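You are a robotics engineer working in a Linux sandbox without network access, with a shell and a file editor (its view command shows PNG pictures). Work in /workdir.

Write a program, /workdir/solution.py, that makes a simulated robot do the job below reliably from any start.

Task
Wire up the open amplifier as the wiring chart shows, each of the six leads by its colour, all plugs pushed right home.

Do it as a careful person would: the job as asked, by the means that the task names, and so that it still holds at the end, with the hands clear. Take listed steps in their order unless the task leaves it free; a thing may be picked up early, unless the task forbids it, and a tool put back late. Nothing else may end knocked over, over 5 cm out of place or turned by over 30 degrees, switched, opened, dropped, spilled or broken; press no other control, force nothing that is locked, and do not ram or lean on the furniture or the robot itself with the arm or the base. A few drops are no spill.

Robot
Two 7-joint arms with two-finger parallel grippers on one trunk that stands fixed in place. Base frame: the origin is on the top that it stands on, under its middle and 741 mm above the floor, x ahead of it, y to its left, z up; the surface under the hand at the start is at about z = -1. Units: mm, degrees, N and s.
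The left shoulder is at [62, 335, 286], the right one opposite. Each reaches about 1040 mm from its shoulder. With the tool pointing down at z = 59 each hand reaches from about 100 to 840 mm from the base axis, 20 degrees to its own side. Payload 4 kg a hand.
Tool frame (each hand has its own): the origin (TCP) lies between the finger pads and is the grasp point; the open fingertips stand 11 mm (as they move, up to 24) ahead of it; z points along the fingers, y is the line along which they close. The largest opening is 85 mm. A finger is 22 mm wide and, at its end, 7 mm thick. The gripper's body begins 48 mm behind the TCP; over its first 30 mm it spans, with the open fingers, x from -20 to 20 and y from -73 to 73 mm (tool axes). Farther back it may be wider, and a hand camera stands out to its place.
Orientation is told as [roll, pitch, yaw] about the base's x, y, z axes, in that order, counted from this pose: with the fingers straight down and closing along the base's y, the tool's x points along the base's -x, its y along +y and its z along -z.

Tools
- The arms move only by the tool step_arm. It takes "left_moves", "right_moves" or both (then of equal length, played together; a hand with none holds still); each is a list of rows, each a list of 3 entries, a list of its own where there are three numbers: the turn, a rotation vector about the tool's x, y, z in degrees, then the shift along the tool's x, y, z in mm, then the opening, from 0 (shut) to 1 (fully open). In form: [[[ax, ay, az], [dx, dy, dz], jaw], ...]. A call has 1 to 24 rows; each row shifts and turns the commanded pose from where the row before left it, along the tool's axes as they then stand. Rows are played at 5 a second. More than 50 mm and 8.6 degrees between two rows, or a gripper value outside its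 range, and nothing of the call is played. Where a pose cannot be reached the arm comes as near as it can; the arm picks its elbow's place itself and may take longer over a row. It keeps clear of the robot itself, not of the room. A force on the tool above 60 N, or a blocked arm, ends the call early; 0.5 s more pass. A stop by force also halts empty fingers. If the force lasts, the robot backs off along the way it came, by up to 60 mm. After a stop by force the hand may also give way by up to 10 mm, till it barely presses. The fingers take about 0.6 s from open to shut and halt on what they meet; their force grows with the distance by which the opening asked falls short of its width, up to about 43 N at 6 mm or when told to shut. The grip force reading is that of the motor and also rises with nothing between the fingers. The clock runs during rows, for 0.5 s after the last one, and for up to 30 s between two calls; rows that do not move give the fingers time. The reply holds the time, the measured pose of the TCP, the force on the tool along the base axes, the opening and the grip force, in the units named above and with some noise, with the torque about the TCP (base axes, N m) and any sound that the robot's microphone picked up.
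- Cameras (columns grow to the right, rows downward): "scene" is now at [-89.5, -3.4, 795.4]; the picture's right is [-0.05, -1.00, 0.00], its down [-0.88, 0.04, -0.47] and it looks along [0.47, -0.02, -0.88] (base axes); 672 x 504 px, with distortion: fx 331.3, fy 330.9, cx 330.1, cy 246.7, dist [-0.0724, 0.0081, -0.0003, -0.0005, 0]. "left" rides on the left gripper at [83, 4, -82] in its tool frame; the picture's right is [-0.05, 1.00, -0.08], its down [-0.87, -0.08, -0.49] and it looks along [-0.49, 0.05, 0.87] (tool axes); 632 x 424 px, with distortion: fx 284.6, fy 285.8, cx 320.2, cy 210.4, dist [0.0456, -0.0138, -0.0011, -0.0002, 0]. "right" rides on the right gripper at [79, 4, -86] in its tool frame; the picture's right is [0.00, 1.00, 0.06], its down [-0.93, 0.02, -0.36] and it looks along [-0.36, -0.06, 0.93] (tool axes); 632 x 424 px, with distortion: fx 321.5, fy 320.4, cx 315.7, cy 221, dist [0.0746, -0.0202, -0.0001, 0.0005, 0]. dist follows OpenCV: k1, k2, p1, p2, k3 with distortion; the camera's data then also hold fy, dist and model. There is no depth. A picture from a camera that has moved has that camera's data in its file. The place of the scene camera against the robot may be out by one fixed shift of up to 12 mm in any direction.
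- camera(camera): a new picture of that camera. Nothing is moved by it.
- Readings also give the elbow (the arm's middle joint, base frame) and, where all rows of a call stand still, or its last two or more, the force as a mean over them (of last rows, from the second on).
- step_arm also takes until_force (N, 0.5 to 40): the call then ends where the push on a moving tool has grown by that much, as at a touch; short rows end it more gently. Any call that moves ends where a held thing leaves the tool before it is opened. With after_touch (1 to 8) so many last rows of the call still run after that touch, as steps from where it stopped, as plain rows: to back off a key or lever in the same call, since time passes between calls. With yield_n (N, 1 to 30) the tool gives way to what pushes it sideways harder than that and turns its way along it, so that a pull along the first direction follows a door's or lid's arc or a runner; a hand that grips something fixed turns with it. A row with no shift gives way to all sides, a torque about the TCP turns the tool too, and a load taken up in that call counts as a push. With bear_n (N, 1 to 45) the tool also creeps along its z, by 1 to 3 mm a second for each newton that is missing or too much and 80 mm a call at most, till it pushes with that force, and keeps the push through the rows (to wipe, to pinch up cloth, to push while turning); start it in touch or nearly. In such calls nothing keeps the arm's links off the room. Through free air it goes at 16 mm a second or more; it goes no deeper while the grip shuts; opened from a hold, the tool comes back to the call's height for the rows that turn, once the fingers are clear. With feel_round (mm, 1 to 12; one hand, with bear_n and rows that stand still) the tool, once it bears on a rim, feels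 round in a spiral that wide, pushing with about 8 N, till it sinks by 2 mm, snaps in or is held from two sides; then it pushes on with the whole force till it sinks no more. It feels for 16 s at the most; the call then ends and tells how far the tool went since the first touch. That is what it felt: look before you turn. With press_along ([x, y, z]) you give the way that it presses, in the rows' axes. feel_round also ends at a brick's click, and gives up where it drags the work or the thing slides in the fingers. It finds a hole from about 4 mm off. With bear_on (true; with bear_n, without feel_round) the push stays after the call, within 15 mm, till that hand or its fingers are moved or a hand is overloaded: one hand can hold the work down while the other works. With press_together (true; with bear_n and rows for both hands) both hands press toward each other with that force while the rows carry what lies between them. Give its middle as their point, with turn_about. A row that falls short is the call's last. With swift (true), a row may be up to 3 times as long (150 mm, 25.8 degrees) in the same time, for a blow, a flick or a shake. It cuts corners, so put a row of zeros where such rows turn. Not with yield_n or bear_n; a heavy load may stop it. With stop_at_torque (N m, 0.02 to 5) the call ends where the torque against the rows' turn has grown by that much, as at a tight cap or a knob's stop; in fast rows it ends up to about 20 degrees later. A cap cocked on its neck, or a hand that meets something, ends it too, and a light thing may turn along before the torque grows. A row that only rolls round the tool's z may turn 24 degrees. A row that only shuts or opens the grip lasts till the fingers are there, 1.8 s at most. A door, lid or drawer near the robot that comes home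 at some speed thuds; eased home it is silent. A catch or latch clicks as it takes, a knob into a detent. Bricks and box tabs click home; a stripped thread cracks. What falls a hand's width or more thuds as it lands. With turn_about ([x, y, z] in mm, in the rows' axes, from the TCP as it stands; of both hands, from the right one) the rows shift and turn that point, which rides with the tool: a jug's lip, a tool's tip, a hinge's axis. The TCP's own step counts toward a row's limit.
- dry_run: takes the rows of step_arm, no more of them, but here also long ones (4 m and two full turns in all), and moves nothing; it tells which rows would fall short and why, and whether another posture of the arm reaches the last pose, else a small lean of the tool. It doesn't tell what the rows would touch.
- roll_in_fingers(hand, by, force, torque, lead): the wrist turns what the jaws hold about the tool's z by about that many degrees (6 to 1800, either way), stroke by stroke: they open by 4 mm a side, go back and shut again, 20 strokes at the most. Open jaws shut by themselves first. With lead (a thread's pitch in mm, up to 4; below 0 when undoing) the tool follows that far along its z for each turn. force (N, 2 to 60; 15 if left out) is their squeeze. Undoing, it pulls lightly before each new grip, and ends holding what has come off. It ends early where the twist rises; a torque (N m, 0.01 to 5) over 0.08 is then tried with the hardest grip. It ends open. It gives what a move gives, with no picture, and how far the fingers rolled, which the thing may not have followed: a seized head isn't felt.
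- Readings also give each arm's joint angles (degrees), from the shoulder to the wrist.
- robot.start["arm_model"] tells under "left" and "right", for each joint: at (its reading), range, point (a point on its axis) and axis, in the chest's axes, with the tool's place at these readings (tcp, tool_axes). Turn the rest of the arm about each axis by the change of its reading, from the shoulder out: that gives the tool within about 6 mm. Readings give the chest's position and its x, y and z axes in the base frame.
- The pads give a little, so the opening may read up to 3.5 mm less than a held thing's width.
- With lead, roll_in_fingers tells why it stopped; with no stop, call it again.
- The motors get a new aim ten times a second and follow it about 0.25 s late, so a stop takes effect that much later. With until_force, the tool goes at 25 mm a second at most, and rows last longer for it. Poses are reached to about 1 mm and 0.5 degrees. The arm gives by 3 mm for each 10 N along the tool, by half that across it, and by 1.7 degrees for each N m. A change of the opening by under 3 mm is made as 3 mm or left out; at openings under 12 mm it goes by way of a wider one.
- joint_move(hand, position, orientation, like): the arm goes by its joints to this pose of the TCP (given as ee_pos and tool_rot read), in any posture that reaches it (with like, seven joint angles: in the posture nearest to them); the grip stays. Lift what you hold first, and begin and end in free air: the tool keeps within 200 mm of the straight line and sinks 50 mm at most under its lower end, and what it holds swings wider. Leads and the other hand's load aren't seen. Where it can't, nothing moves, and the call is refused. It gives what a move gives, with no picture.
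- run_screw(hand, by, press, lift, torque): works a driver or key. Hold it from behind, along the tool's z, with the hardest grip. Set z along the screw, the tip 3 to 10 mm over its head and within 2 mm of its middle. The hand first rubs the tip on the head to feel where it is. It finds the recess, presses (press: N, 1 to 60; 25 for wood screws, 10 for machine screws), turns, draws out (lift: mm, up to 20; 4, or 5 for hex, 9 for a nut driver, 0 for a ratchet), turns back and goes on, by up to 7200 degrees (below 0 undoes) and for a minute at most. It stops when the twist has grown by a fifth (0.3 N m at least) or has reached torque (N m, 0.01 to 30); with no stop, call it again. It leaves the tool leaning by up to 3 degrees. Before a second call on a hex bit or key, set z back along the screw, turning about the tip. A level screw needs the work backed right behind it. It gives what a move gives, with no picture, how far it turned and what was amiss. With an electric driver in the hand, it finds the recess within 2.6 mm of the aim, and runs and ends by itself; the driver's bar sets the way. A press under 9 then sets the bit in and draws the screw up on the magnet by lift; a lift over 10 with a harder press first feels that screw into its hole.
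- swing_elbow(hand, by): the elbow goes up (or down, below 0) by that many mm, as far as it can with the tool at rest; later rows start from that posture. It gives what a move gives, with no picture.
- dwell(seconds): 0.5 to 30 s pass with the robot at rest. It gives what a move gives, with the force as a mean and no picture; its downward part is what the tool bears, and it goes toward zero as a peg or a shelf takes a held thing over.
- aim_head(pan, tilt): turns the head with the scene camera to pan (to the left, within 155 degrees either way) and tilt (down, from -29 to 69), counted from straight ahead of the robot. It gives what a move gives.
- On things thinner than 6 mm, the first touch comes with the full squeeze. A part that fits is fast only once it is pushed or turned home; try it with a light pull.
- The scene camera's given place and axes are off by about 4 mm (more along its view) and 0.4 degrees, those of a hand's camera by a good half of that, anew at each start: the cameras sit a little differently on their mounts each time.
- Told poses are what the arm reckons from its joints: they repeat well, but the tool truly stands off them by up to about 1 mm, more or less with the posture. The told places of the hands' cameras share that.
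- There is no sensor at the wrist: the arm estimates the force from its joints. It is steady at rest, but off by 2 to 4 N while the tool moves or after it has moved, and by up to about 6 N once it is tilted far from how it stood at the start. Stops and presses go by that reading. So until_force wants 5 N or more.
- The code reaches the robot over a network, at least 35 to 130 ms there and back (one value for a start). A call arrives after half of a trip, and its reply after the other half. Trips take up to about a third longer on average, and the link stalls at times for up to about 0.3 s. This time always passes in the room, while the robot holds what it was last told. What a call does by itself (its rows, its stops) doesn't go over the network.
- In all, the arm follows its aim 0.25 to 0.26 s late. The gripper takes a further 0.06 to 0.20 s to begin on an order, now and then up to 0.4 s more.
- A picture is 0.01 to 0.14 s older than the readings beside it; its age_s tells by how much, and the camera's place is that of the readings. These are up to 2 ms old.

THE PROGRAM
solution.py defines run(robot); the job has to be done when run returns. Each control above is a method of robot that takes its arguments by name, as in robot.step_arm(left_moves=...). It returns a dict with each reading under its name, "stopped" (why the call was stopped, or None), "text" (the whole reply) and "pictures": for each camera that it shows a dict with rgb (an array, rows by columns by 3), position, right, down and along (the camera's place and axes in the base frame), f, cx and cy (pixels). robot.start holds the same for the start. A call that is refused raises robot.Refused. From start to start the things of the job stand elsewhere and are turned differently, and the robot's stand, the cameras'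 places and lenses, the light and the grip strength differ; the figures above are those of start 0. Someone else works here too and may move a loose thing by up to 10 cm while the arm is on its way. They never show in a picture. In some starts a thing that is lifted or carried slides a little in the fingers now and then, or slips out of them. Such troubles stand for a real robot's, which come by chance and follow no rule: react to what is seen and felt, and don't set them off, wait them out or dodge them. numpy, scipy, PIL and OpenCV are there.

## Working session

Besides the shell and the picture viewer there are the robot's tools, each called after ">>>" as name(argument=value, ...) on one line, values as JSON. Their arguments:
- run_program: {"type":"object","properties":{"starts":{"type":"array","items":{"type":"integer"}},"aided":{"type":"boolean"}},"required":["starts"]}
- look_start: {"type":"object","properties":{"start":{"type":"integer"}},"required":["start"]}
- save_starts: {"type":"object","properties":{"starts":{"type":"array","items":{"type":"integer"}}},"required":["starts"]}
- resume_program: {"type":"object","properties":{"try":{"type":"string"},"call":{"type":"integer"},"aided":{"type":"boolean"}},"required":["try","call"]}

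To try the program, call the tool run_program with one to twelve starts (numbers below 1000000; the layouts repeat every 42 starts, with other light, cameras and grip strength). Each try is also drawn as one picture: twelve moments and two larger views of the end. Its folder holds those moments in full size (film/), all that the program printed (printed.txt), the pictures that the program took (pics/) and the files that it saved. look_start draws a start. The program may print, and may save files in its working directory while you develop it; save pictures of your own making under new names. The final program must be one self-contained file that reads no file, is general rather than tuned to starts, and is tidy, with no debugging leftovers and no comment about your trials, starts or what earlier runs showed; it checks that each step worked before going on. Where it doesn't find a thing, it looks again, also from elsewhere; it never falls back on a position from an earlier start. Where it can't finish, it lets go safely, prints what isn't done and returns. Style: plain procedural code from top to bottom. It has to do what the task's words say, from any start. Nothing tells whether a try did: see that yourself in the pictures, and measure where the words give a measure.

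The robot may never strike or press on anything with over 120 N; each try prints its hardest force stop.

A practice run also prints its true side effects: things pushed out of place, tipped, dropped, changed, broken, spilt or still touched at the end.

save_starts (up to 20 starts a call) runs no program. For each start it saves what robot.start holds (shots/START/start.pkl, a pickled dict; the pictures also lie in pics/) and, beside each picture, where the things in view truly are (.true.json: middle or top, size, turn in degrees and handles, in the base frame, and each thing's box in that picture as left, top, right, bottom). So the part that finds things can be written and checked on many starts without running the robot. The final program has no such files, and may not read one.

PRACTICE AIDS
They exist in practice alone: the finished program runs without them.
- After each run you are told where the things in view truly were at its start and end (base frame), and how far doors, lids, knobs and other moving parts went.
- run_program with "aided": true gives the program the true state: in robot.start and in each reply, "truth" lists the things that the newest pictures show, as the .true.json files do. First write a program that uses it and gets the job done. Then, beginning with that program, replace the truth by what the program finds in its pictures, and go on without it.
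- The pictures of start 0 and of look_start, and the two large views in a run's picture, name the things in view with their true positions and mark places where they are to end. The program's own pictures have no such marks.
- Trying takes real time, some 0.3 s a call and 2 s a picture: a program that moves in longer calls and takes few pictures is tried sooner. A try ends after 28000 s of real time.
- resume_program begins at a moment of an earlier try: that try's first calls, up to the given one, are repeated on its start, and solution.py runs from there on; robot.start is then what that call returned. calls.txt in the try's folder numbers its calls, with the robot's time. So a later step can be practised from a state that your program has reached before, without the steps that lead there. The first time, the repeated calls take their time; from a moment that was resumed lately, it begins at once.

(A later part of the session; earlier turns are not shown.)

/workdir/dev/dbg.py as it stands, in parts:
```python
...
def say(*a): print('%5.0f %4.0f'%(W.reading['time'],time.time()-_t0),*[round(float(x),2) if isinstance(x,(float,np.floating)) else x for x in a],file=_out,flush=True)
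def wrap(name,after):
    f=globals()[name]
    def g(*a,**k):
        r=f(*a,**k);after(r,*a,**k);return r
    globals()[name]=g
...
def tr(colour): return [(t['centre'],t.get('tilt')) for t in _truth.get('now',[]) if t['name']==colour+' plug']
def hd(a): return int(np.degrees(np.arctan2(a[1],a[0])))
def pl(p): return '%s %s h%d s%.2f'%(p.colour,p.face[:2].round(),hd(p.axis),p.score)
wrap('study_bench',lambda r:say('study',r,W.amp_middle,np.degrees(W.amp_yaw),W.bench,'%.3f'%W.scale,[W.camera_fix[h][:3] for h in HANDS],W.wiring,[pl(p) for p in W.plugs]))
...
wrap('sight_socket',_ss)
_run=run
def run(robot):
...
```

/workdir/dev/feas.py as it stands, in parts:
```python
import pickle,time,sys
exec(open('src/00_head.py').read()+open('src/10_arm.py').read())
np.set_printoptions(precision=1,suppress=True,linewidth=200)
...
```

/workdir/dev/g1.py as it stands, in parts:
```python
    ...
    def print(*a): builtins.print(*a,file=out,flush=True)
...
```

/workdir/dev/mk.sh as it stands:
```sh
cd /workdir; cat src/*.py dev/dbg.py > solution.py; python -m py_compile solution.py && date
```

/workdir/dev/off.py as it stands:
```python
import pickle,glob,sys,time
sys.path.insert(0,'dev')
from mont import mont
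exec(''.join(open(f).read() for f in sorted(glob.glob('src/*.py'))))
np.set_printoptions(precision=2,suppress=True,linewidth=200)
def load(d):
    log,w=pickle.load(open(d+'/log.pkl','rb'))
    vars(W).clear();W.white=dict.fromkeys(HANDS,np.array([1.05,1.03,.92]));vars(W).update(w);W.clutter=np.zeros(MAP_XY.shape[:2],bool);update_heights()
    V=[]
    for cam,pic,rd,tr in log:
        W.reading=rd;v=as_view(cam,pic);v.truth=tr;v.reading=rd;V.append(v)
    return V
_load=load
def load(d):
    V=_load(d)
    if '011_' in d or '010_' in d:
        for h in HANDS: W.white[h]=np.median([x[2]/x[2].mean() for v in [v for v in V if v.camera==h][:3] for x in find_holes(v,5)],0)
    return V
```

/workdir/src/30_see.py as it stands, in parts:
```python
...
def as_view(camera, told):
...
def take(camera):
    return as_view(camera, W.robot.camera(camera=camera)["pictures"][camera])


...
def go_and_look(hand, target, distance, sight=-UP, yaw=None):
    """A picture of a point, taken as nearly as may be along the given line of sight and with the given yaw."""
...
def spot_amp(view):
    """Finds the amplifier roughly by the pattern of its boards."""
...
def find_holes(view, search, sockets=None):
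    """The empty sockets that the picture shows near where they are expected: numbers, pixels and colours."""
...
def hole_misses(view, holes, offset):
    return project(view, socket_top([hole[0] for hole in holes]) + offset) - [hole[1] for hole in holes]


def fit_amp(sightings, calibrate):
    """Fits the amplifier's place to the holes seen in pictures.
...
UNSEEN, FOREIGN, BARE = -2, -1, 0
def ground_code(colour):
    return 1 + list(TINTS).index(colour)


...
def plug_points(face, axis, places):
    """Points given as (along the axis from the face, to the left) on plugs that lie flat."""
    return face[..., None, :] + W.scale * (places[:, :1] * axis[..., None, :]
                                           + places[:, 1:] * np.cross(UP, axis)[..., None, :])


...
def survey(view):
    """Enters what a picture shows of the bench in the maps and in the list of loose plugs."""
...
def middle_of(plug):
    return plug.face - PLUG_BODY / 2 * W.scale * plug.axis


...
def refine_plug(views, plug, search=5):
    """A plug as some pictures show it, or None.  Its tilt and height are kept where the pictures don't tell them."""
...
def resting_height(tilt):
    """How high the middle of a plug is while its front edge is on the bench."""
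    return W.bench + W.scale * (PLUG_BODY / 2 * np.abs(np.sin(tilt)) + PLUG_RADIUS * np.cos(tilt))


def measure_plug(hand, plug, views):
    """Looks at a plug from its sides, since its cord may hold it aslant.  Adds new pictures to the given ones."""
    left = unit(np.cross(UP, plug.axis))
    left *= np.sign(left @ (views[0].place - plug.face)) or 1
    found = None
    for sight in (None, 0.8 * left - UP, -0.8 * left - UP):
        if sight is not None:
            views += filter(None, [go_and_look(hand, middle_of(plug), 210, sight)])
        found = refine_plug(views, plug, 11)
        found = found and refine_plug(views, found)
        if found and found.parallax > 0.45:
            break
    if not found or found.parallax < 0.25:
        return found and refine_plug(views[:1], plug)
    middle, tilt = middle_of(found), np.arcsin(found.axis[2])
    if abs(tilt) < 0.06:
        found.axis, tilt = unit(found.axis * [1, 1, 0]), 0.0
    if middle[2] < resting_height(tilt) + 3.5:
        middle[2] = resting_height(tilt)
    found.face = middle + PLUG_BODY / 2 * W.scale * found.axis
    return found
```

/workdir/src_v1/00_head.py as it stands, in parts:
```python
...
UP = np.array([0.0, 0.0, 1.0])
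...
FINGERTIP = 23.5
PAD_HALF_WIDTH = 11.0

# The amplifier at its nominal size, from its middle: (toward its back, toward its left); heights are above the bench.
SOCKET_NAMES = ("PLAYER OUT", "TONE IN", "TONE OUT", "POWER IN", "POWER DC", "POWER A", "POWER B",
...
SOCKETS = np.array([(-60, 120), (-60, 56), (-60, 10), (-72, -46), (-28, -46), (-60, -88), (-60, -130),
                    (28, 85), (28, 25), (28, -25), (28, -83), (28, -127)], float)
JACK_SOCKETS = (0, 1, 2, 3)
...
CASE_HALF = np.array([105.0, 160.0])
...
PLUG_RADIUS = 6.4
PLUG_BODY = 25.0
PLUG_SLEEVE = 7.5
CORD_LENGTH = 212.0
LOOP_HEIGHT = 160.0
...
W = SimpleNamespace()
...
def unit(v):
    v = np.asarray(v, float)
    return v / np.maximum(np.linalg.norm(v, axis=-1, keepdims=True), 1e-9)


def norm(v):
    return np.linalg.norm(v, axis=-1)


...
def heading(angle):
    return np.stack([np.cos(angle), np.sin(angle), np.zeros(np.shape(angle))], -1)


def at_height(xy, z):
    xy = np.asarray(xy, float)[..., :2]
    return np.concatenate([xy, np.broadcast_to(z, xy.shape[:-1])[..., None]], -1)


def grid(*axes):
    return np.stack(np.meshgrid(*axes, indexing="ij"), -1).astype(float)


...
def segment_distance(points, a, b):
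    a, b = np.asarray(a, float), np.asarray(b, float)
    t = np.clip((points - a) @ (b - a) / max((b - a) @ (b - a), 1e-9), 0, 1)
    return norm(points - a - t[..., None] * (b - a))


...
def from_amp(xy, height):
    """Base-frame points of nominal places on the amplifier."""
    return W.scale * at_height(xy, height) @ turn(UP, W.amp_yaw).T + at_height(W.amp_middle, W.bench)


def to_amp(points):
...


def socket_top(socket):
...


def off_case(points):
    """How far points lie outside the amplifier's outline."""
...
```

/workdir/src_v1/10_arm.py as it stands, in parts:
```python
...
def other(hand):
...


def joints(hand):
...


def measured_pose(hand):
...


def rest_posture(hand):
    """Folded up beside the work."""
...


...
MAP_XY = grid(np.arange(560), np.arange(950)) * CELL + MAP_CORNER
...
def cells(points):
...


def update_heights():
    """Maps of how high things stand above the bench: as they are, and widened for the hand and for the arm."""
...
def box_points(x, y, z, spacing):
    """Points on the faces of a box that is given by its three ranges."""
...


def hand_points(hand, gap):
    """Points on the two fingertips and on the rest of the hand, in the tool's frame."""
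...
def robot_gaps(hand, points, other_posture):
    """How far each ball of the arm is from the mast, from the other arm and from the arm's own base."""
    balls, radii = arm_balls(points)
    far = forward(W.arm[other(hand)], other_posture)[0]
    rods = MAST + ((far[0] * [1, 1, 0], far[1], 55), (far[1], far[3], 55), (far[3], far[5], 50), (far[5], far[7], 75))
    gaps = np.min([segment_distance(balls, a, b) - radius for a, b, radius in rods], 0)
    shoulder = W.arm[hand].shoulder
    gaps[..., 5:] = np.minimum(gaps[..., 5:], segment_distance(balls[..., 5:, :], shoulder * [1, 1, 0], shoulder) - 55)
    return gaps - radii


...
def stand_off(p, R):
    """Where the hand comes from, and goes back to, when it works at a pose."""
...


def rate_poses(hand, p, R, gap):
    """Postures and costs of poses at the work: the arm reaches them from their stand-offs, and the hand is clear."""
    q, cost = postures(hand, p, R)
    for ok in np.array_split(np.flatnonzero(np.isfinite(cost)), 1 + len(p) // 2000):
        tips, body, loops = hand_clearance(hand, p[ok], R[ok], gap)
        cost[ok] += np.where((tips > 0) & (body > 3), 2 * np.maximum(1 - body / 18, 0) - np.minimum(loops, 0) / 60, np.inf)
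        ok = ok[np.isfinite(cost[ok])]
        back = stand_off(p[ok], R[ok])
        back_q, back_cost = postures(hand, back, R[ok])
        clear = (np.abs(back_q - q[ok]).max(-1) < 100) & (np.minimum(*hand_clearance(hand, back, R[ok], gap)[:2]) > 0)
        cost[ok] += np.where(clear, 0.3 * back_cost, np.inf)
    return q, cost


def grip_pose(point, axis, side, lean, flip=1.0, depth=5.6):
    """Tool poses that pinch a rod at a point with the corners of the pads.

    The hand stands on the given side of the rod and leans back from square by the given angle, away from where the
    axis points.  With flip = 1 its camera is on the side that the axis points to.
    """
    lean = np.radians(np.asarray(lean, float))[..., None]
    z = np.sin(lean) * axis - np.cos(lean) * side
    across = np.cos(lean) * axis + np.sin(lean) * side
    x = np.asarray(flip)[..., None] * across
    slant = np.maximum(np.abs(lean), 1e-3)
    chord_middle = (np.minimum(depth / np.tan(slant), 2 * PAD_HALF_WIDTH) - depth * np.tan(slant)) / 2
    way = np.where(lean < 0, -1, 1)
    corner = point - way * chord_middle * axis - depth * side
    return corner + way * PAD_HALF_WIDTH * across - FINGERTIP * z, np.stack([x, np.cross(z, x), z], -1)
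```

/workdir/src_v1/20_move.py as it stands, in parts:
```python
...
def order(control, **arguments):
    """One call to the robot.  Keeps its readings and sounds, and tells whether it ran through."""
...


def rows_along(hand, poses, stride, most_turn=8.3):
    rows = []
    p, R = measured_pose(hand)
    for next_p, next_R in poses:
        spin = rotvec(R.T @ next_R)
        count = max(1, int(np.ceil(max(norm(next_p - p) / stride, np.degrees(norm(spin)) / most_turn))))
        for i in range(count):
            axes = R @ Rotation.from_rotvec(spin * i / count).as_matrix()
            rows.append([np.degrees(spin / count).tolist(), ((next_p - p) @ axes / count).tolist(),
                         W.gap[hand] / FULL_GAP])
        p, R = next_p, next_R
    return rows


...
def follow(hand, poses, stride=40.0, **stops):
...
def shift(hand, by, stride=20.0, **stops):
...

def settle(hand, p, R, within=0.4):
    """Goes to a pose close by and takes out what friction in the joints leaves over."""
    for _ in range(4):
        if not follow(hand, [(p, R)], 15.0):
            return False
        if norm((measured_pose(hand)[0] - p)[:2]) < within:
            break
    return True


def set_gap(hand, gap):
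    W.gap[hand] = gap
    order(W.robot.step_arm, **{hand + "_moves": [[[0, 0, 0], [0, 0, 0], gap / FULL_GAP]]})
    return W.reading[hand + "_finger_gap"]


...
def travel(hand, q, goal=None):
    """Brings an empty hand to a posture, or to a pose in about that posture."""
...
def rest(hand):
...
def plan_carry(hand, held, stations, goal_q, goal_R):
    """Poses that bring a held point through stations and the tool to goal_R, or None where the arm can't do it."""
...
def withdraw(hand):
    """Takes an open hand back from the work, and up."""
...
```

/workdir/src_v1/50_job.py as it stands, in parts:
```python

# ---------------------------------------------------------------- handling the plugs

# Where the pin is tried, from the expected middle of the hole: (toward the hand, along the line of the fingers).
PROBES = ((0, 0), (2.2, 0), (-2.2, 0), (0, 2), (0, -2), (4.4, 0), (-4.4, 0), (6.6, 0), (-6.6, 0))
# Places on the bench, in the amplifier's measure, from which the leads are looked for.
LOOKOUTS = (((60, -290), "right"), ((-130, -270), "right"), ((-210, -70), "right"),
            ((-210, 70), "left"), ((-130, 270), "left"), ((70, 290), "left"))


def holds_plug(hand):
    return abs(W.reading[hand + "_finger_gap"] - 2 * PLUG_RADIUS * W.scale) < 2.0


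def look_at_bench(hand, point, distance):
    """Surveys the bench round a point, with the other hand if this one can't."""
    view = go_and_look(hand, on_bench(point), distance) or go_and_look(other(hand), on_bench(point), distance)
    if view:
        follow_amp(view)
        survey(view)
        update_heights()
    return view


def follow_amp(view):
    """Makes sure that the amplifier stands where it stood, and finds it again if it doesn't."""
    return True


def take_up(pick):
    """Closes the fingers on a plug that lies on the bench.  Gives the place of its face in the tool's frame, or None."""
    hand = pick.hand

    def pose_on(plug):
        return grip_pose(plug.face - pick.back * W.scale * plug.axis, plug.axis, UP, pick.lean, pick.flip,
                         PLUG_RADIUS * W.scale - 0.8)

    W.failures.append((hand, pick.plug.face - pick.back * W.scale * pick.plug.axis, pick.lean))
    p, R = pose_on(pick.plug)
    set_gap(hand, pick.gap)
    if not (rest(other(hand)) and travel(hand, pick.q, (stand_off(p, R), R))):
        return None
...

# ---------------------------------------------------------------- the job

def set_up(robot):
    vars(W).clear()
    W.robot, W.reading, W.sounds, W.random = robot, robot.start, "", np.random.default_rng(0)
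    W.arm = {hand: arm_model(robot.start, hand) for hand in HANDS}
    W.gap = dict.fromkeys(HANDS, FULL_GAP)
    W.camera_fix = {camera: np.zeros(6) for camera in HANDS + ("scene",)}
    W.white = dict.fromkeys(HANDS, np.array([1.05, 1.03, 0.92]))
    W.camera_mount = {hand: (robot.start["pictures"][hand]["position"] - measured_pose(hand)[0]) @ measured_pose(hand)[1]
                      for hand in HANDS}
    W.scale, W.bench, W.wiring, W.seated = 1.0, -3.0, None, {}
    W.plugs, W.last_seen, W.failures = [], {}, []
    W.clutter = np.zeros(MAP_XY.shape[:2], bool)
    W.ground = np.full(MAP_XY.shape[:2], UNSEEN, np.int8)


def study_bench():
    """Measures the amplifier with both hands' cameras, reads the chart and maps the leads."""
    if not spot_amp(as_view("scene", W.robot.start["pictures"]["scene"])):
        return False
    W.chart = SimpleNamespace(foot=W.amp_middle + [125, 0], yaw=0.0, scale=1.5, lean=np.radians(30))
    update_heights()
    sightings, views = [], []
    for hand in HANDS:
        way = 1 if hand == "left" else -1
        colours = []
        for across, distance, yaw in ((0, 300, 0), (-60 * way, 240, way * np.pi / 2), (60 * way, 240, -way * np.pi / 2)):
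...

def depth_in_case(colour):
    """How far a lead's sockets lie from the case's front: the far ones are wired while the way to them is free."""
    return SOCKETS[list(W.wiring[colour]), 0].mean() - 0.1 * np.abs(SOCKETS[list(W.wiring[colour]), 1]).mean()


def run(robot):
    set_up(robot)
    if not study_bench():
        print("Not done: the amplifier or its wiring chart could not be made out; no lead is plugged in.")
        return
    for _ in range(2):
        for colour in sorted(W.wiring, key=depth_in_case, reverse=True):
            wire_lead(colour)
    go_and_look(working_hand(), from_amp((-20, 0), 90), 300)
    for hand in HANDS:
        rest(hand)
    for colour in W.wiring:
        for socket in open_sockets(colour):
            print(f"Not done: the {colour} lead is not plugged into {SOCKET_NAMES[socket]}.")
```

```bash
cd /workdir && python3 - <<'E'
s=open('src/30_see.py').read()
s=s.replace("if abs(tilt) < 0.06:","if -0.05 < tilt < 0.1:").replace("resting_height(tilt) + 3.5","resting_height(tilt) + 8 or not tilt")
open('src/30_see.py','w').write(s)

s=open('src/10_arm.py').read()
s=s.replace("(far[0] * [1, 1, 0], far[1], 55), (far[1], far[3], 55)","(far[0] * [1, 1, 0], far[1], 70), (far[1], far[3], 70)")
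s=s.replace("def grip_pose(point, axis, side, lean, flip=1.0, depth=5.6):","def grip_pose(point, axis, side, lean, flip=1.0):").replace("depth / np.tan","GRIP_DEPTH / np.tan").replace("- depth * np.tan","- GRIP_DEPTH * np.tan").replace("- depth * side","- GRIP_DEPTH * side")
s+='''

def tip_height(p, R):
    return p[..., 2] + FINGERTIP * R[..., 2, 2] - PAD_HALF_WIDTH * np.abs(R[..., 2, 0]) - W.bench


def pick_pose(point, axis, lean, flip=1.0):
    """Tool poses that pinch a lead from above, as deeply as the bench allows."""
    side = unit(UP - axis * axis[..., 2:])
    p, R = grip_pose(point, axis, side, lean, flip)
    return p + np.maximum(0.8 - tip_height(p, R), 0)[..., None] * side / side[..., 2:], R
'''
open('src/10_arm.py','w').write(s)
s=open('src/00_head.py').read()
s=s.replace("PAD_HALF_WIDTH = 11.0\n","PAD_HALF_WIDTH = 11.0\nGRIP_DEPTH = 5.6\n")
open('src/00_head.py','w').write(s)

s=open('src/20_move.py').read()
a=s.index('def settle');b=s.index('def set_gap')
s=s[:a]+'''def come_down(hand, p, R, rises):
    """Comes down over a pose in short steps, each of which takes out the error that the last one left."""
    return all(follow(hand, [(p + rise * UP, R)], 15.0) for rise in rises)


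'''+s[b:]
s=s.replace('''def rows_along''','''def heard(sound):
    """Whether this sound has come since it was last asked for."""
    came, W.sounds = sound in W.sounds, W.sounds.replace(sound, "")
    return came


def rows_along''',1)
open('src/20_move.py','w').write(s)
E
cat > src/40_plan.py <<'E'


# ---------------------------------------------------------------- choosing grips and places

LEANS = np.array([35.0, 40.0, 45.0, 50.0, 55.0])
SIDES = np.radians(np.arange(0, 360, 10))
WAYS = np.radians(np.arange(0, 360, 12))
LANDING_DISTANCES = np.array([195.0, 230.0, 265.0])
# How far behind its face a plug is held: to be plugged in, to be moved, and by its cord.
GRIP_BACK, BODY_BACK, CORD_BACK = 19.3, 12.5, 39.0


def opening(back=GRIP_BACK, play=4.5):
    return 2 * ((CORD_RADIUS if back == CORD_BACK else PLUG_RADIUS) * W.scale + play)


def on_bench(xy):
    return at_height(xy, resting_height(0.0))


def open_sockets(colour):
    return [socket for socket in W.wiring[colour] if socket not in W.seated]


def anchor_of(colour):
    """The socket that a half-done lead hangs on, or None."""
    return next((socket for socket in W.wiring[colour] if socket in W.seated), None)


def loose_plugs(colour):
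    anchor = anchor_of(colour)
    plugs = [plug for plug in W.plugs if plug.colour == colour
             and (anchor is None or norm(plug.face - socket_top(anchor)) < CORD_LENGTH + 60)]
    return sorted(plugs, key=lambda plug: -plug.score)[:len(open_sockets(colour))]


def crowding(hand, plug, p, R, gap):
    """The cost of the other plugs and cords that lie where the fingers come down."""
    tips = np.vstack([hand_points(hand, gap)[0], box_points((-11, 11), (-gap / 2, gap / 2), (14, FINGERTIP), 3)])
    tips = p[:, None] + tips @ np.swapaxes(R, 1, 2)
    low = tips[..., 2] < W.bench + 13
    ground = W.ground[cells(tips)]
    cost = 20 * (low & (ground > 0) & (ground != ground_code(plug.colour))).sum(1) / np.maximum(low.sum(1), 1)
    for near in (near for colour in TINTS for near in loose_plugs(colour) if near is not plug):
        ends = (near.face - np.array([[3], [PLUG_BODY - 1]]) * W.scale * near.axis)[:, :2]
        room = np.where(low, segment_distance(tips[..., :2], *ends), np.inf).min(1)
        cost += np.where(room > 4.5, np.maximum(8.5 - room, 0), np.inf)
    return cost


def rate_picks(hand, plug, back, leans, flips):
    """For ways to take hold of a plug: their postures, costs and the openings to come down with."""
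    point = plug.face - back * W.scale * plug.axis
    p, R = pick_pose(point, plug.axis, leans, flips)
    q, cost = rate_poses(hand, p, R, opening(back))
    wide, narrow = crowding(hand, plug, p, R, opening(back)), crowding(hand, plug, p, R, opening(back, 2.5)) + 1
    tried = sum(3.0 * (np.abs(leans - lean) < 8) + 2 for who, where, lean in W.tried_grips
                if who == hand and norm(where - point) < 6)
    return q, cost + np.minimum(wide, narrow) + tried, np.where(wide <= narrow, opening(back), opening(back, 2.5))


def seated_pose(socket, side, lean):
    return grip_pose(socket_top(socket) + GRIP_BACK * W.scale * UP, -UP, heading(side), lean)


def rate_insertions(hand, socket):
    """Postures and costs, by lean and side, of holding a plug in a socket."""
    leans, sides = grid(LEANS, SIDES).reshape(-1, 2).T
    q, cost = rate_poses(hand, *seated_pose(socket, sides, leans), opening())
    cost += sum(2.0 * (heading(sides) @ side > 0.9) for who, where, side in W.tried_sides if (who, where) == (hand, socket))
    return q.reshape(len(LEANS), -1, 7), cost.reshape(len(LEANS), -1)


def likely_lies(xy, yaws, tethered):
    """Middles and axes of plugs on the bench.  A cord that climbs over the case's wall holds its plug aslant."""
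    tilt = tethered * np.clip((105 - off_case(xy)) / 150, 0, 0.45)
    return at_height(xy, resting_height(tilt)), np.cos(tilt)[:, None] * heading(yaws) - np.sin(tilt)[:, None] * UP


def rate_lies(middles, axes, onward):
    """The cost of taking a plug from each of some places on the bench, given what follows for each hand and lean."""
    points = middles - (GRIP_BACK - BODY_BACK) * W.scale * axes
    least = np.full(len(points), np.inf)
    for hand in HANDS:
        for k in np.argsort(onward[hand]):
            todo = np.flatnonzero(least > onward[hand][k] + 0.3)
            if len(todo):
                cost = rate_poses(hand, *pick_pose(points[todo], axes[todo], LEANS[k]), opening())[1]
                least[todo] = np.minimum(least[todo], cost + onward[hand][k])
    return least


def ground_cost(colour, points):
    """How badly patches of points (the last axis but one) are taken up by other things."""
    ground = W.ground[cells(points)]
    blocked = ((W.heights[1][cells(points)] > 0) | (ground == FOREIGN)) & (off_case(points) > 14)
    return (15 * blocked + 30 * ((ground > 0) & (ground != ground_code(colour))) + (ground == UNSEEN)).mean(-1)


def rate_landings(colour, first, second):
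    """For each way out from the first socket: the cost of laying the lead's other plug on the bench there, and how
    far out it is set down, to be drawn in by its cord."""
    top = socket_top(first)
    ways, spans, twists = grid(WAYS, (145, 165, 185), (-0.3, 0.3)).reshape(-1, 3).T
    W.seated[first] = colour
    update_heights()
    lies = rate_lies(*likely_lies(top + W.scale * spans[:, None] * heading(ways), ways + twists, True),
                     {hand: rate_insertions(hand, second)[1].min(1) for hand in HANDS})
    del W.seated[first]
    update_heights()

    def strip(start, end, half_width):
        return plug_points(top, heading(WAYS), grid(np.arange(start, end, 3),
                                                    np.arange(-half_width, half_width + 1, 3)).reshape(-1, 2))

    touch_down = np.array([ground_cost(colour, strip(170, far + 35, 45)) * (far - 135) / 140 + (265 - far) / 50
                           for far in LANDING_DISTANCES])
    cost = (np.minimum(lies, 14).reshape(len(WAYS), -1).mean(1) + ground_cost(colour, strip(100, 220, 36))
            + touch_down.min(0) + 8 * (W.loops[cells(strip(10, 130, 9))] > 0).mean(1))
    return cost, LANDING_DISTANCES[touch_down.argmin(0)]


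def deliveries(colour):
    """For each hand and lean, the ways to put a plug of this lead into a socket."""
    sockets, anchor = open_sockets(colour), anchor_of(colour)
    found = {hand: [[] for _ in LEANS] for hand in HANDS}
    for socket in sockets:
        if anchor is None:
            cost, far = rate_landings(colour, socket, sum(sockets) - socket)
            cost += sum(4.0 * (heading(WAYS) @ unit(way) > 0.85) for where, way in W.tried_landings if where == socket)
            cost = cost + 2.5 * np.maximum(np.cos(SIDES[:, None] - WAYS) + 0.3, 0)
            extra, landings = cost.min(1), (W.scale * far[:, None] * heading(WAYS))[cost.argmin(1)]
        else:
            extra = 3 * np.maximum(heading(SIDES) @ unit(socket_top(anchor) - socket_top(socket)), 0)
            landings = [None] * len(SIDES)
        for hand in HANDS:
            q, cost = rate_insertions(hand, socket)
            for k, j in np.argwhere(np.isfinite(cost)):
                found[hand][k].append(SimpleNamespace(cost=cost[k, j] + extra[j], socket=socket, side=heading(SIDES[j]),
                                                      landing=landings[j], q=q[k, j],
                                                      R=seated_pose(socket, SIDES[j], LEANS[k])[1]))
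    return found


def ranked(options, q):
    """The cost of the best delivery from a posture, and those that come close to it, the cheapest first.
    A plug whose lead is already plugged in should be turned little."""
    costs = [option.cost + np.abs(option.q - q).max() / (80 if option.landing is None else 160) for option in options]
    return min(costs), [options[i] for i in np.argsort(costs) if costs[i] < min(costs) + 4]


def cheapest(plans):
    return min(plans, key=lambda plan: plan.cost, default=None)


def best_pick(colour, options):
    """The cheapest grip with which a plug of this lead goes straight into a socket, or None."""
    picks = []
    for plug in loose_plugs(colour):
        for hand in HANDS:
            q, cost, gap = rate_picks(hand, plug, GRIP_BACK, LEANS, 1.0)
            for k in np.flatnonzero(np.isfinite(cost)):
                if options[hand][k]:
                    least, onward = ranked(options[hand][k], q[k])
                    picks.append(SimpleNamespace(cost=cost[k] + least + 12 * max(1.65 - plug.score, 0), hand=hand, plug=plug,
                                                 back=GRIP_BACK, lean=LEANS[k], flip=1.0, q=q[k], gap=gap[k], onward=onward))
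    return cheapest(picks)


def best_pull(colour):
    """The cheapest grip with which the one seated plug of a lead is pulled out and delivered anew, or None."""
    socket, pulls = anchor_of(colour), []
    del W.seated[socket]
    update_heights()
    options = deliveries(colour)
    for hand in HANDS:
        q, cost = rate_insertions(hand, socket)
        for k, j in enumerate(cost.argmin(1)):
            if np.isfinite(cost[k, j]):
                least, onward = ranked(options[hand][k], q[k, j])
                pulls.append(SimpleNamespace(cost=cost[k, j] + least, hand=hand, socket=socket, side=SIDES[j], lean=LEANS[k],
                                             q=q[k, j], onward=onward))
    W.seated[socket] = colour
    update_heights()
    return cheapest(pulls)


def rate_new_lies(plug, options):
    """Places and axes near a plug to which it may be moved, with the cost of going on from there."""
    anchor = anchor_of(plug.colour)
    yaws = np.radians(np.arange(0, 360, 20))
    xy = grid(np.arange(-200, 201, 25), np.arange(-200, 201, 25)).reshape(-1, 2)
    xy = plug.face[:2] + xy[norm(xy) <= 200]
    lane = np.linspace(middle_of(plug)[:2], xy, 40, axis=1)
    xy = xy[(W.heights[0][cells(lane[:, 6:])] < 30).all(1) & (W.ground[cells(xy)] >= BARE) & (off_case(xy) > 35)]
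    middles, axes = likely_lies(np.repeat(xy, len(yaws), 0), np.tile(yaws, len(xy)), anchor is not None)
    cost = norm(middles - plug.face) / 120
    cost += ground_cost(plug.colour, plug_points(middles, axes, grid(range(-44, 32, 4), range(-24, 25, 4)).reshape(-1, 2)))
    for near in (near for near in loose_plugs(plug.colour) if near is not plug):
        cost += np.maximum(70 - norm(middles - middle_of(near)), 0) / 8
    if anchor is not None:
        span = (middles - 20 * axes - socket_top(anchor)) * [1, 1, 0]
        bend = 1 - (unit(span) * unit(axes * [1, 1, 0])).sum(1)
        cost += np.where(27 + np.hypot(norm(span), 80) + 25 * bend < CORD_LENGTH * W.scale, bend, np.inf)
    onward = {hand: np.array([min((option.cost for option in by_lean), default=np.inf) for by_lean in options[hand]])
              for hand in HANDS}
    ok = cost < 8
    lies = np.full(len(middles), np.inf)
    lies[ok] = rate_lies(middles[ok], axes[ok], onward)
    capped = np.minimum(lies, lies.min(initial=99) + 8).reshape(-1, len(yaws))
    return middles, axes, cost + 0.5 * lies + 0.25 * (np.roll(capped, 1, 1) + np.roll(capped, -1, 1)).ravel()


def best_move(colour, options):
    """The cheapest way to lay a plug of this lead where it can be taken for its socket, or None."""
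    moves = []
    leans, flips = grid((-45, -25, 0, 25, 45), (1, -1)).reshape(-1, 2).T
    for plug in loose_plugs(colour):
        middles, axes, onward = rate_new_lies(plug, options)
        best = [i for i in np.argsort(onward)[:150] if np.isfinite(onward[i])]
        for hand, back in ((hand, back) for hand in HANDS for back in (BODY_BACK, CORD_BACK) if best):
            q, cost, gap = rate_picks(hand, plug, back, leans, flips)
            for k in np.flatnonzero(np.isfinite(cost)):
                p, R = pick_pose(middles[best] - (back - BODY_BACK) * W.scale * axes[best], axes[best], leans[k], flips[k])
                end_q, total = rate_poses(hand, p, R, opening())
                total += cost[k] + onward[best] + np.abs(end_q - q[k]).max(1) / 90 + 3 * (back == CORD_BACK)
                targets = [(p[i], R[i], end_q[i]) for i in np.argsort(total)[:5] if np.isfinite(total[i])]
                if targets:
                    moves.append(SimpleNamespace(cost=total.min(), hand=hand, plug=plug, back=back, lean=leans[k],
                                                 flip=flips[k], q=q[k], gap=gap[k], onward=targets))
    return cheapest(moves)
E
sed -i 's/^CORD_LENGTH = 212.0/CORD_RADIUS = 1.5\nCORD_LENGTH = 212.0/' src/00_head.py
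sed -i 's|np.minimum(loops, 0) / 60|np.minimum(loops, 0) / 35|' src/10_arm.py
python3 - <<'E'
s=open('/workdir/src/50_job.py').read()
tail=s[s.index('# ---------------------------------------------------------------- the job'):]
new='''

# ---------------------------------------------------------------- handling the plugs

# Where the pin is tried, from the expected middle of the hole: (toward the hand, along the line of the fingers).
PROBES = ((0, 0), (2.4, 0), (-2.4, 0), (4.8, 0), (-4.8, 0), (0, 2.2), (0, -2.2))
PAD_CORNER = np.array([PAD_HALF_WIDTH, 0.0, FINGERTIP])


def holds(hand, back=GRIP_BACK):
    return abs(W.reading[hand + "_finger_gap"] - opening(back, 0)) < 1.7


def let_go(hand):
    set_gap(hand, opening())
    withdraw(hand)


def forget_lead(colour, last_seen):
    """Takes a lead that has been carried off out of the maps, and notes where to look for it."""
    W.ground[W.ground == ground_code(colour)] = BARE
    W.plugs = [plug for plug in W.plugs if plug.colour != colour]
    W.last_seen[colour] = last_seen


def take_up(pick):
    """Closes the fingers on a plug that lies on the bench.  Gives the place of its face in the tool's frame, or None."""
    hand = pick.hand

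    def pose_on(plug):
        return pick_pose(plug.face - pick.back * W.scale * plug.axis, plug.axis, pick.lean, pick.flip)

    W.tried_grips.append((hand, pick.plug.face - pick.back * W.scale * pick.plug.axis, pick.lean))
    p, R = pose_on(pick.plug)
    set_gap(hand, max(pick.gap, opening()))
    if not (rest(other(hand)) and travel(hand, pick.q, (stand_off(p, R), R))):
        return None
    plug = refine_plug([take(hand)], pick.plug, 6)
    if plug is None:
        return None
    p, R = pose_on(plug)
    if pick.gap < W.gap[hand]:
        set_gap(hand, pick.gap)
    on_the_bench = tip_height(p, R) < 1.8
    if come_down(hand, p, R, (28, 15)):
        follow(hand, [(p - 5 * UP * on_the_bench, R)], 4.0, until_force=6)
        short = measured_pose(hand)[0][2] - p[2]
        if short < 2.5:
            shift(hand, UP * (0.8 if on_the_bench else -short))
            set_gap(hand, 0.0)
            if holds(hand, pick.back):
                p, R = measured_pose(hand)
                return (plug.face - p) @ R * [1, 0, 1]
            set_gap(hand, pick.gap)
    withdraw(hand)
    return None


def put_down(hand, p, R):
    follow(hand, [(p - 3 * UP, R)], 4.0, until_force=6)
    let_go(hand)


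def move_plug(move):
    """Lays a plug in a better place."""
    hand, face = move.hand, take_up(move)
    if face is None:
        return
    p, R = measured_pose(hand)
    for end_p, end_R, end_q in move.onward:
        here, there = p + R @ face, end_p + end_R @ face
        stations = ((here, 0), (here + 25 * UP, 0), (here + 50 * UP, 0.1), (there + 50 * UP, 1), (there + 10 * UP, 1))
        poses = plan_carry(hand, face, stations, end_q, end_R)
        if poses:
            arrived = follow(hand, poses, 25.0)
            W.last_seen[move.plug.colour] = measured_pose(hand)[0]
            return put_down(hand, end_p, end_R) if arrived else let_go(hand)
    let_go(hand)


def route_to_socket(here, option):
    """The stations of a plug's face from where it is to a point over its socket.

    The first plug of a lead goes so high that the other one hangs clear, and sets that one down on its way in.
    """
    top = socket_top(option.socket)
    over = top + 10 * option.side + 62 * UP
    if option.landing is None:
        return ((here, 0), (here + 20 * UP, 0), (at_height(0.85 * here + 0.15 * top, top[2] + 65), 0.25),
                (at_height(0.5 * here + 0.5 * top, top[2] + 85), 0.85), (over, 1))
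    hang = top + option.landing + 20 * option.side
    corners = []
    if off_case(np.linspace(here, hang, 30)[4:-4]).min() == 0 and off_case(here) > 0:
        corners = [from_amp((-CASE_HALF[0] - 45, np.clip(to_amp(end)[1], -CASE_HALF[1] - 30, CASE_HALF[1] + 30)), 0)
                   for end in (here, hang)]
    plan = at_height([here] + corners + [hang], 0.0)
    under = cells(np.linspace(plan[:-1], plan[1:], 30))
    plan[:, 2] = W.bench + 265 * W.scale + np.clip(np.maximum(W.heights[2][under], W.loops[under]).max(), 30, 110)
    gone = np.r_[0, np.cumsum(norm(np.diff(plan, axis=0)))]
    return ([(here, 0), (here + 40 * UP, 0)] + list(zip(plan, 0.3 + 0.5 * gone / gone[-1]))
            + [(at_height(hang, W.bench + 180 * W.scale), 0.9), (over + 70 * unit(option.landing) + 25 * UP, 1), (over, 1)])


def sight_socket(sightings, socket):
    """The top of a socket as the hand's camera has seen it from close by."""
    def misses(x):
        return np.concatenate([x / 1.2] + [(hole_misses(view, holes, x) / [[0.35 if hole[0] == socket else 1.2]
                                                                           for hole in holes]).ravel()
                                           for view, holes in sightings if holes])

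    return socket_top(socket) + least_squares(misses, np.zeros(3), loss="soft_l1", f_scale=2.0).x


def bear_down(hand, most, lowest):
    """Pushes down in small steps without wandering sideways, until a snap, a force or a height; then eases off."""
    start, idle = measured_pose(hand)[0], W.reading[hand + "_contact_force"][2]
    sent, snapped = np.zeros(3), False
    for _ in range(20):
        snapped = heard("snap")
        step = (start - measured_pose(hand)[0]) * [0.6, 0.6, 0] - 2.2 * UP
        sent += step
        if not shift(hand, step):
            return snapped or heard("snap")
        if snapped or measured_pose(hand)[0][2] < lowest or W.reading[hand + "_contact_force"][2] - idle > most:
            break
    shift(hand, 0.8 * (measured_pose(hand)[0] - start - sent))
    return heard("snap") or snapped


def press_shoulder(hand, top, R):
    """Pushes home a plug that stands in its socket, with the pads' corners on its back end, on both sides of the cord.
    That gives more force than the grip does."""
    home = top + PLUG_BODY * W.scale * UP - R @ PAD_CORNER
    for toward in (0, 2, -2):
        set_gap(hand, opening())
        if not come_down(hand, home - toward * unit(R[:, 2] * [1, 1, 0]), R, (17, 13, 10)):
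            return False
        set_gap(hand, 7.5)
        shift(hand, -16 * UP, 3.0, until_force=8)
        if measured_pose(hand)[0][2] < home[2] - 3.5:
            return False
        if bear_down(hand, 46, home[2] - 3.5):
            return True
    return False


def push_home(hand, socket, face, R):
    """Finds the hole with the pin and pushes the plug in until it has snapped."""
    pin = W.scale * (13 if socket in JACK_SOCKETS else 9)
    toward = unit(-R[:, 2] * [1, 1, 0])
    sightings = []
    for rise in (pin + 22, pin + 14):
        view = take(hand)
        sightings.append((view, find_holes(view, 7)))
        top = sight_socket(sightings, socket)
        if not come_down(hand, top - R @ face, R, (rise,)):
            return False
    if not any(holes for _, holes in sightings):
        return False
    heard("snap")
    for along, across in PROBES:
        aside = along * toward + across * R[:, 1]
        home = top + aside - R @ face
        if not (come_down(hand, home, R, (pin + 8, pin + 4)) and holds(hand)):
            return False
        shift(hand, -(pin + 12) * UP, 2.5, until_force=13)
        if "snap" in W.sounds or measured_pose(hand)[0][2] < home[2] + pin - 3:
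            if bear_down(hand, 19, home[2] - 2.5) or press_shoulder(hand, top + aside, R):
                return True
            set_gap(hand, opening())
            come_down(hand, home, R, (10, 4))
            set_gap(hand, 0.0)
            shift(hand, 30 * UP, 5.0)
            return False
        come_down(hand, home, R, (pin + 12,))
    return False


def deliver(hand, colour, face, options):
    """Takes a held plug to a socket, pushes it home and lets go.  Failing that, lays it back where it was."""
    p, R = measured_pose(hand)
    for option in options[:14]:
        poses = plan_carry(hand, face, route_to_socket(p + R @ face, option), option.q, option.R)
        if poses:
            break
        W.tried_sides.append((hand, option.socket, option.side))
    else:
        return put_down(hand, p, R)
    if follow(hand, poses, 30.0) and holds(hand) and push_home(hand, option.socket, face, option.R):
        W.seated[option.socket] = colour
        update_heights()
        forget_lead(colour, socket_top(option.socket) + (0 if option.landing is None else 170 * unit(option.landing)))
        W.tried_landings += [] if option.landing is None else [(option.socket, option.landing)]
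    elif holds(hand):
        W.tried_sides.append((hand, option.socket, option.side))
        reached = np.argmin([norm(on_way - measured_pose(hand)[0]) for on_way, _ in poses])
        if follow(hand, poses[reached::-1], 30.0):
            return put_down(hand, p, R)
    else:
        forget_lead(colour, measured_pose(hand)[0])
    let_go(hand)


def plug_in(pick):
    face = take_up(pick)
    if face is not None:
        deliver(pick.hand, pick.plug.colour, face, pick.onward)


def reach_seated(hand, socket, side, lean, q):
    """Brings the open fingers round a plug that stands in a socket."""
    p, R = seated_pose(socket, side, lean)
    set_gap(hand, opening())
    if not (rest(other(hand)) and travel(hand, q, (stand_off(p, R) + 30 * UP, R))):
        return None
    view = take(hand)
    top = sight_socket([(view, find_holes(view, 7))], socket)
    p += top - socket_top(socket)
    return top if follow(hand, [(p - 25 * R[:, 2] + 4 * UP, R)], 16.0) and follow(hand, [(p, R)], until_force=9) else None


def replug(colour, pull):
    """Pulls out the one seated plug of a lead and delivers it anew, which lays the other plug on the bench again."""
    hand = pull.hand
    top = reach_seated(hand, pull.socket, pull.side, pull.lean, pull.q)
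    if top is not None:
        set_gap(hand, 0.0)
        p, R = measured_pose(hand)
        if holds(hand) and shift(hand, 35 * UP, 3.0) and holds(hand):
            heard("pop")
            del W.seated[pull.socket]
            update_heights()
            return deliver(hand, colour, (top - p) @ R * [1, 0, 1], pull.onward)
    W.tried_sides.append((hand, pull.socket, heading(pull.side)))
    let_go(hand)


# ---------------------------------------------------------------- keeping track

# Places on the bench, in the amplifier's measure, from which the leads are looked for.
LOOKOUTS = (((60, -290), "right"), ((-130, -270), "right"), ((-210, -70), "right"),
            ((-210, 70), "left"), ((-130, 270), "left"), ((70, 290), "left"))


def working_hand():
    return max(HANDS, key=lambda hand: np.abs(joints(hand) - rest_posture(hand)).max())


def look_down(hand, point, distance):
    return go_and_look(hand, point, distance) or go_and_look(other(hand), point, distance)


def search_amp():
    """Looks round for the amplifier with the head, the arms out of the way."""
    for hand in HANDS:
        rest(hand)
    for pan in (0, 25, -25):
        order(W.robot.aim_head, pan=pan, tilt=60)
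        if spot_amp(take("scene")):
            return True
    return False


def inspect_amp():
    """Follows the amplifier if it has been moved, and strikes off the plugs that are no longer in their sockets."""
    view = look_down(working_hand(), from_amp((-20, 0), 70), 300)
    if view and 3 * len(find_holes(view, 6)) < len(SOCKETS) - len(W.seated):
        middle, yaw = W.amp_middle, W.amp_yaw
        if (spot_amp(view) or search_amp()) and norm(W.amp_middle - middle) + 100 * abs(W.amp_yaw - yaw) > 12:
            update_heights()
            view = look_down(view.camera, from_amp((-20, 0), 70), 300) or view
        else:
            W.amp_middle, W.amp_yaw = middle, yaw
        for search in (16, 5):
            holes = find_holes(view, search)
            if holes:
                fit_amp([(view, holes)], False)
    for socket, _, _ in find_holes(view, 4, list(W.seated)) if view else []:
        forget_lead(W.seated.pop(socket), socket_top(socket))
    update_heights()


def find_lead(colour, hand):
    """Takes a fresh look at a lead's loose plugs and measures them.  Searches the bench if they are gone."""
    spots = [middle_of(plug) for plug in loose_plugs(colour)]
    if len(spots) == 2 and norm(spots[0] - spots[1]) < 130:
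        spots = [np.mean(spots, 0)]
    if colour in W.last_seen:
        spots.insert(0, W.last_seen.pop(colour))
    looks = [(hand, on_bench(spot), distance) for distance in (230, 350) for spot in spots]
    wide = [(who, from_amp(place, PLUG_RADIUS), 340) for place, who in LOOKOUTS]
    if anchor_of(colour) is not None:
        wide = sorted(wide, key=lambda look: norm(look[1] - socket_top(anchor_of(colour))))[:3]
    for look in looks + wide:
        views = [look_down(*look)]
        if views[0]:
            survey(views[0])
            update_heights()
            fresh = [plug for plug in loose_plugs(colour) if plug.view is views[0]]
            measured = list(filter(None, [measure_plug(views[0].camera, plug, views) for plug in fresh]))
            W.plugs = [plug for plug in W.plugs if all(plug is not old for old in fresh)] + measured
            if measured:
                return True
    return False


def wire_lead(colour):
    """Works on one lead until it is done, or for as long as there is something to try."""
    for _ in range(9):
        if not open_sockets(colour):
            return
        guess = best_pick(colour, deliveries(colour)) if loose_plugs(colour) and colour not in W.last_seen else None
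        pick = move = None
        if find_lead(colour, guess.hand if guess else working_hand()):
            options = deliveries(colour)
            pick = best_pick(colour, options)
            least = min((option.cost for hand in HANDS for by_lean in options[hand] for option in by_lean), default=0)
            move = best_move(colour, options) if pick is None or pick.cost > least + 6.5 else None
        if move and (pick is None or move.cost + 4.5 < pick.cost):
            move_plug(move)
            continue
        if pick:
            plug_in(pick)
        elif anchor_of(colour) is not None and (pull := best_pull(colour)):
            replug(colour, pull)
        else:
            return
        inspect_amp()


'''
tail=tail.replace("    W.plugs, W.last_seen, W.failures = [], {}, []\n","    W.plugs, W.last_seen, W.tried_grips, W.tried_sides, W.tried_landings = [], {}, [], [], []\n    W.heights, W.loops = [np.full(MAP_XY.shape[:2], 200.0)] * 3, np.zeros(MAP_XY.shape[:2])\n")
tail=tail.replace('''if not spot_amp(as_view("scene", W.robot.start["pictures"]["scene"])):''','''if not (spot_amp(as_view("scene", W.robot.start["pictures"]["scene"])) or search_amp()):''')
a=tail.index('def depth_in_case');b=tail.index('def run(')
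tail=tail[:a]+'''def wiring_turn(colour):
    """The leads are wired from the middle of the case outward, so that the hand need not reach across finished ones."""
    back, left = SOCKETS[list(W.wiring[colour])].mean(0)
    return abs(left) - 0.8 * back


'''+tail[b:]
tail=tail.replace("key=depth_in_case, reverse=True","key=wiring_turn").replace("    go_and_look(working_hand(), from_amp((-20, 0), 90), 300)\n","")
open('/workdir/src/50_job.py','w').write(new+tail)

d=open('/workdir/dev/dbg.py').read()
d=d[:d.index("def pl(p)")]+'''def pl(p): return '%s h%d t%d s%.2f'%(middle_of(p).round(),hd(p.axis),-np.degrees(np.arcsin(p.axis[2])),p.score)
def now(c): return [(t['centre'],t.get('tilt')) for t in W.reading.get('truth',[]) if t['name']==c+' plug']
def near(p): return min(now(_truth['c']),key=lambda t:norm(t[0]-p),default=None)
wrap('study_bench',lambda r:say('study',r,W.amp_middle,np.degrees(W.amp_yaw),W.bench,'%.3f'%W.scale,[W.camera_fix[h][:3] for h in HANDS],{c:sum(p.colour==c for p in W.plugs) for c in TINTS}))
wrap('find_lead',lambda r,c,h:(_truth.update(c=c),say('find',c,r,'#%d'%(len(_log)-1),[pl(p) for p in loose_plugs(c)],tr(c))))
wrap('best_pick',lambda r,c,o:say('  pick',r and (r.hand,pl(r.plug),'lean %d gap %d cost %.1f onward %.1f sock %d'%(r.lean,r.gap,r.cost,r.onward[0].cost,r.onward[0].socket))))
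wrap('best_pull',lambda r,c:say('  PULL',r and (r.hand,r.socket,r.lean,r.cost)))
wrap('best_move',lambda r,c,o:say('  move',r and (r.hand,pl(r.plug),'back %d lean %d flip %d cost %.1f'%(r.back,r.lean,r.flip,r.cost),r.onward[0][0])))
wrap('refine_plug',lambda r,v,p,s=5:s==6 and say('    refine #%d'%(len(_log)-1),r and ((r.face-p.face)[:2],hd(r.axis)-hd(p.axis))))
def _tu(r,pick):
    h=pick.hand;p,R=measured_pose(h);_truth['tip']=tip_height(p,R);_truth['lean']=pick.lean
    say('  take_up',r if r is not None else 'FAILED','back',pick.back,'gap',W.reading[h+'_finger_gap'],W.reading[h+'_grasp_force'],'tip z',tip_height(p,R),near(p),'call',W.robot.n)
wrap('take_up',_tu)
wrap('travel',lambda r,h,*a:r or say('  travel failed',h))
wrap('go_and_look',lambda r,h,t,*a:r or say('  no view',h,t))
wrap('plan_carry',lambda r,*a:r or say('  no carry'))
wrap('route_to_socket',lambda r,here,o:say('  route sock',o.socket,'side',hd(o.side),'way',o.landing is not None and (hd(o.landing),int(norm(o.landing))),o.q.round(),'%.1f'%o.cost))
wrap('sight_socket',lambda r,ss,s:say('    sight #%d'%(len(_log)-1),r-socket_top(s),[x[0] for x in ss[-1][1]]) or _truth.update(top=r))
_ia=inspect_amp
def inspect_amp():
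    a=dict(W.seated);m=W.amp_middle;_ia()
    if a!=W.seated or m is not W.amp_middle: say('INSPECT #%d'%(len(_log)-1),set(a)-set(W.seated),W.amp_middle-m)
_ph=push_home
def rel(e,R): return np.array([e@unit(-R[:,2]*[1,1,0]),e@R[:,1],e[2]])
def push_home(hand,socket,face,R):
    _truth['face']=face;_truth['first']=None;_truth['k']=0;_truth['sh']=0;r=_ph(hand,socket,face,R);_truth.pop('face');t=near(socket_top(socket));f=_truth['first']
    say('  PUSH',socket,r,hand,'probes',_truth['k'],'shoulder',_truth['sh'],'lean',_truth['lean'],'tip',_truth['tip'],'err',f and t and (rel(np.array(f[0])-t[0],R),f[1],t[1]),'call',W.robot.n);return r
def _cd(r,h,p,R,rises):
    if 'face' in _truth and len(rises)==2 and _truth['first'] is None: _truth['first']=near(p)
wrap('come_down',_cd)
def where(h):
    p,R=measured_pose(h);return rel(p+R@_truth['face']-_truth['top'],R),W.reading[h+'_contact_force'][2],near(p)
def _sh(r,h,by,*a,**k):
    _truth['peak']=max(_truth.get('peak',0),W.reading[h+'_contact_force'][2])
    if 'face' in _truth and k:
        _truth['peak']=0;_truth['k' if k['until_force']>10 else 'sh']+=1;say('    probe',k.get('until_force'),*where(h))
wrap('shift',_sh)
wrap('bear_down',lambda r,h,m,l:'face' in _truth and say('    bear',m,r,'peak',_truth['peak'],*where(h)))
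'''+d[d.index("_run=run"):]
open('/workdir/dev/dbg.py','w').write(d)
E
cat > /tmp/a.py <<'E'
exec(open('dev/off.py').read())
V=load('runs/012_start0');W.seated={};W.plugs=[];W.tried_grips=[];W.tried_sides=[];W.tried_landings=[];W.ground[:]=UNSEEN;update_heights()
for v in V[4:7]+V[10:14]: survey(v)
update_heights()
hd=lambda a:int(np.degrees(np.arctan2(a[1],a[0])))
for c in sorted(W.wiring,key=wiring_turn):
    t=time.time();o=deliveries(c);p=best_pick(c,o);b=cheapest([x for h in o for l in o[h] for x in l])
    f=lambda b:(b.socket,hd(b.side),hd(b.landing),int(norm(b.landing)),round(b.cost,1))
    print(c,f(b),p and (p.hand,p.lean,round(p.cost,1),f(p.onward[0])),round(time.time()-t,1),end=' ')
    t=time.time();m=best_move(c,o);print(m and (m.hand,m.back,round(m.cost,1)),round(time.time()-t,1))
    W.seated[b.socket]=c;update_heights();print('   pull',best_pull(c).cost)
    for s in W.wiring[c]: W.seated[s]=c
    forget_lead(c,None);update_heights()
E
python3 /tmp/a.py; sh dev/mk.sh
```

```text
yellow (7, -140, 119, 270, np.float64(2.0)) None 0.9 None 0.6
   pull 2.0626451040915565
red (4, -69, 156, 270, np.float64(0.5)) None 1.0 None 0.6
   pull 0.8735310669147007
green (3, 160, -96, 270, np.float64(2.5)) ('right', np.float64(50.0), np.float64(4.5), (3, 160, -96, 270, np.float64(2.5))) 1.0 ('left', 12.5, np.float64(4.8)) 2.1
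   pull 2.67579308938711
blue (10, -30, -131, 270, np.float64(1.5)) ('left', np.float64(40.0), np.float64(5.0), (10, -120, -59, 270, np.float64(4.2))) 1.0 ('left', 12.5, np.float64(3.1)) 1.6
   pull 1.7245163095652565
white (1, 180, 72, 270, np.float64(4.4)) ('right', np.float64(40.0), np.float64(8.6), (1, -30, 84, 270, np.float64(5.5))) 1.1 ('left', 12.5, np.float64(6.2)) 1.5
   pull 4.963282052097877
purple (6, -100, -36, 270, np.float64(3.4)) None 1.1 ('right', 12.5, np.float64(4.2)) 2.3
   pull 3.5745509727045484
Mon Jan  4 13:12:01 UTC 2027
```

```bash
cd /workdir && python3 - <<'E'
s=open('src/40_plan.py').read()
s=s.replace('''    lies = rate_lies(*likely_lies(top + W.scale * spans[:, None] * heading(ways), ways + twists, True),
                     {hand: rate_insertions(hand, second)[1].min(1) for hand in HANDS})
''','''    middles, axes = likely_lies(top + W.scale * spans[:, None] * heading(ways), ways + twists, True)
    lies = rate_lies(middles, axes, {hand: rate_insertions(hand, second)[1].min(1) for hand in HANDS})
    lies += np.maximum(75 - off_case(middles), 0) / 15
''')
open('src/40_plan.py','w').write(s)
E
sh dev/mk.sh
```

```text
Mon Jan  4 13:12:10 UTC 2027
```

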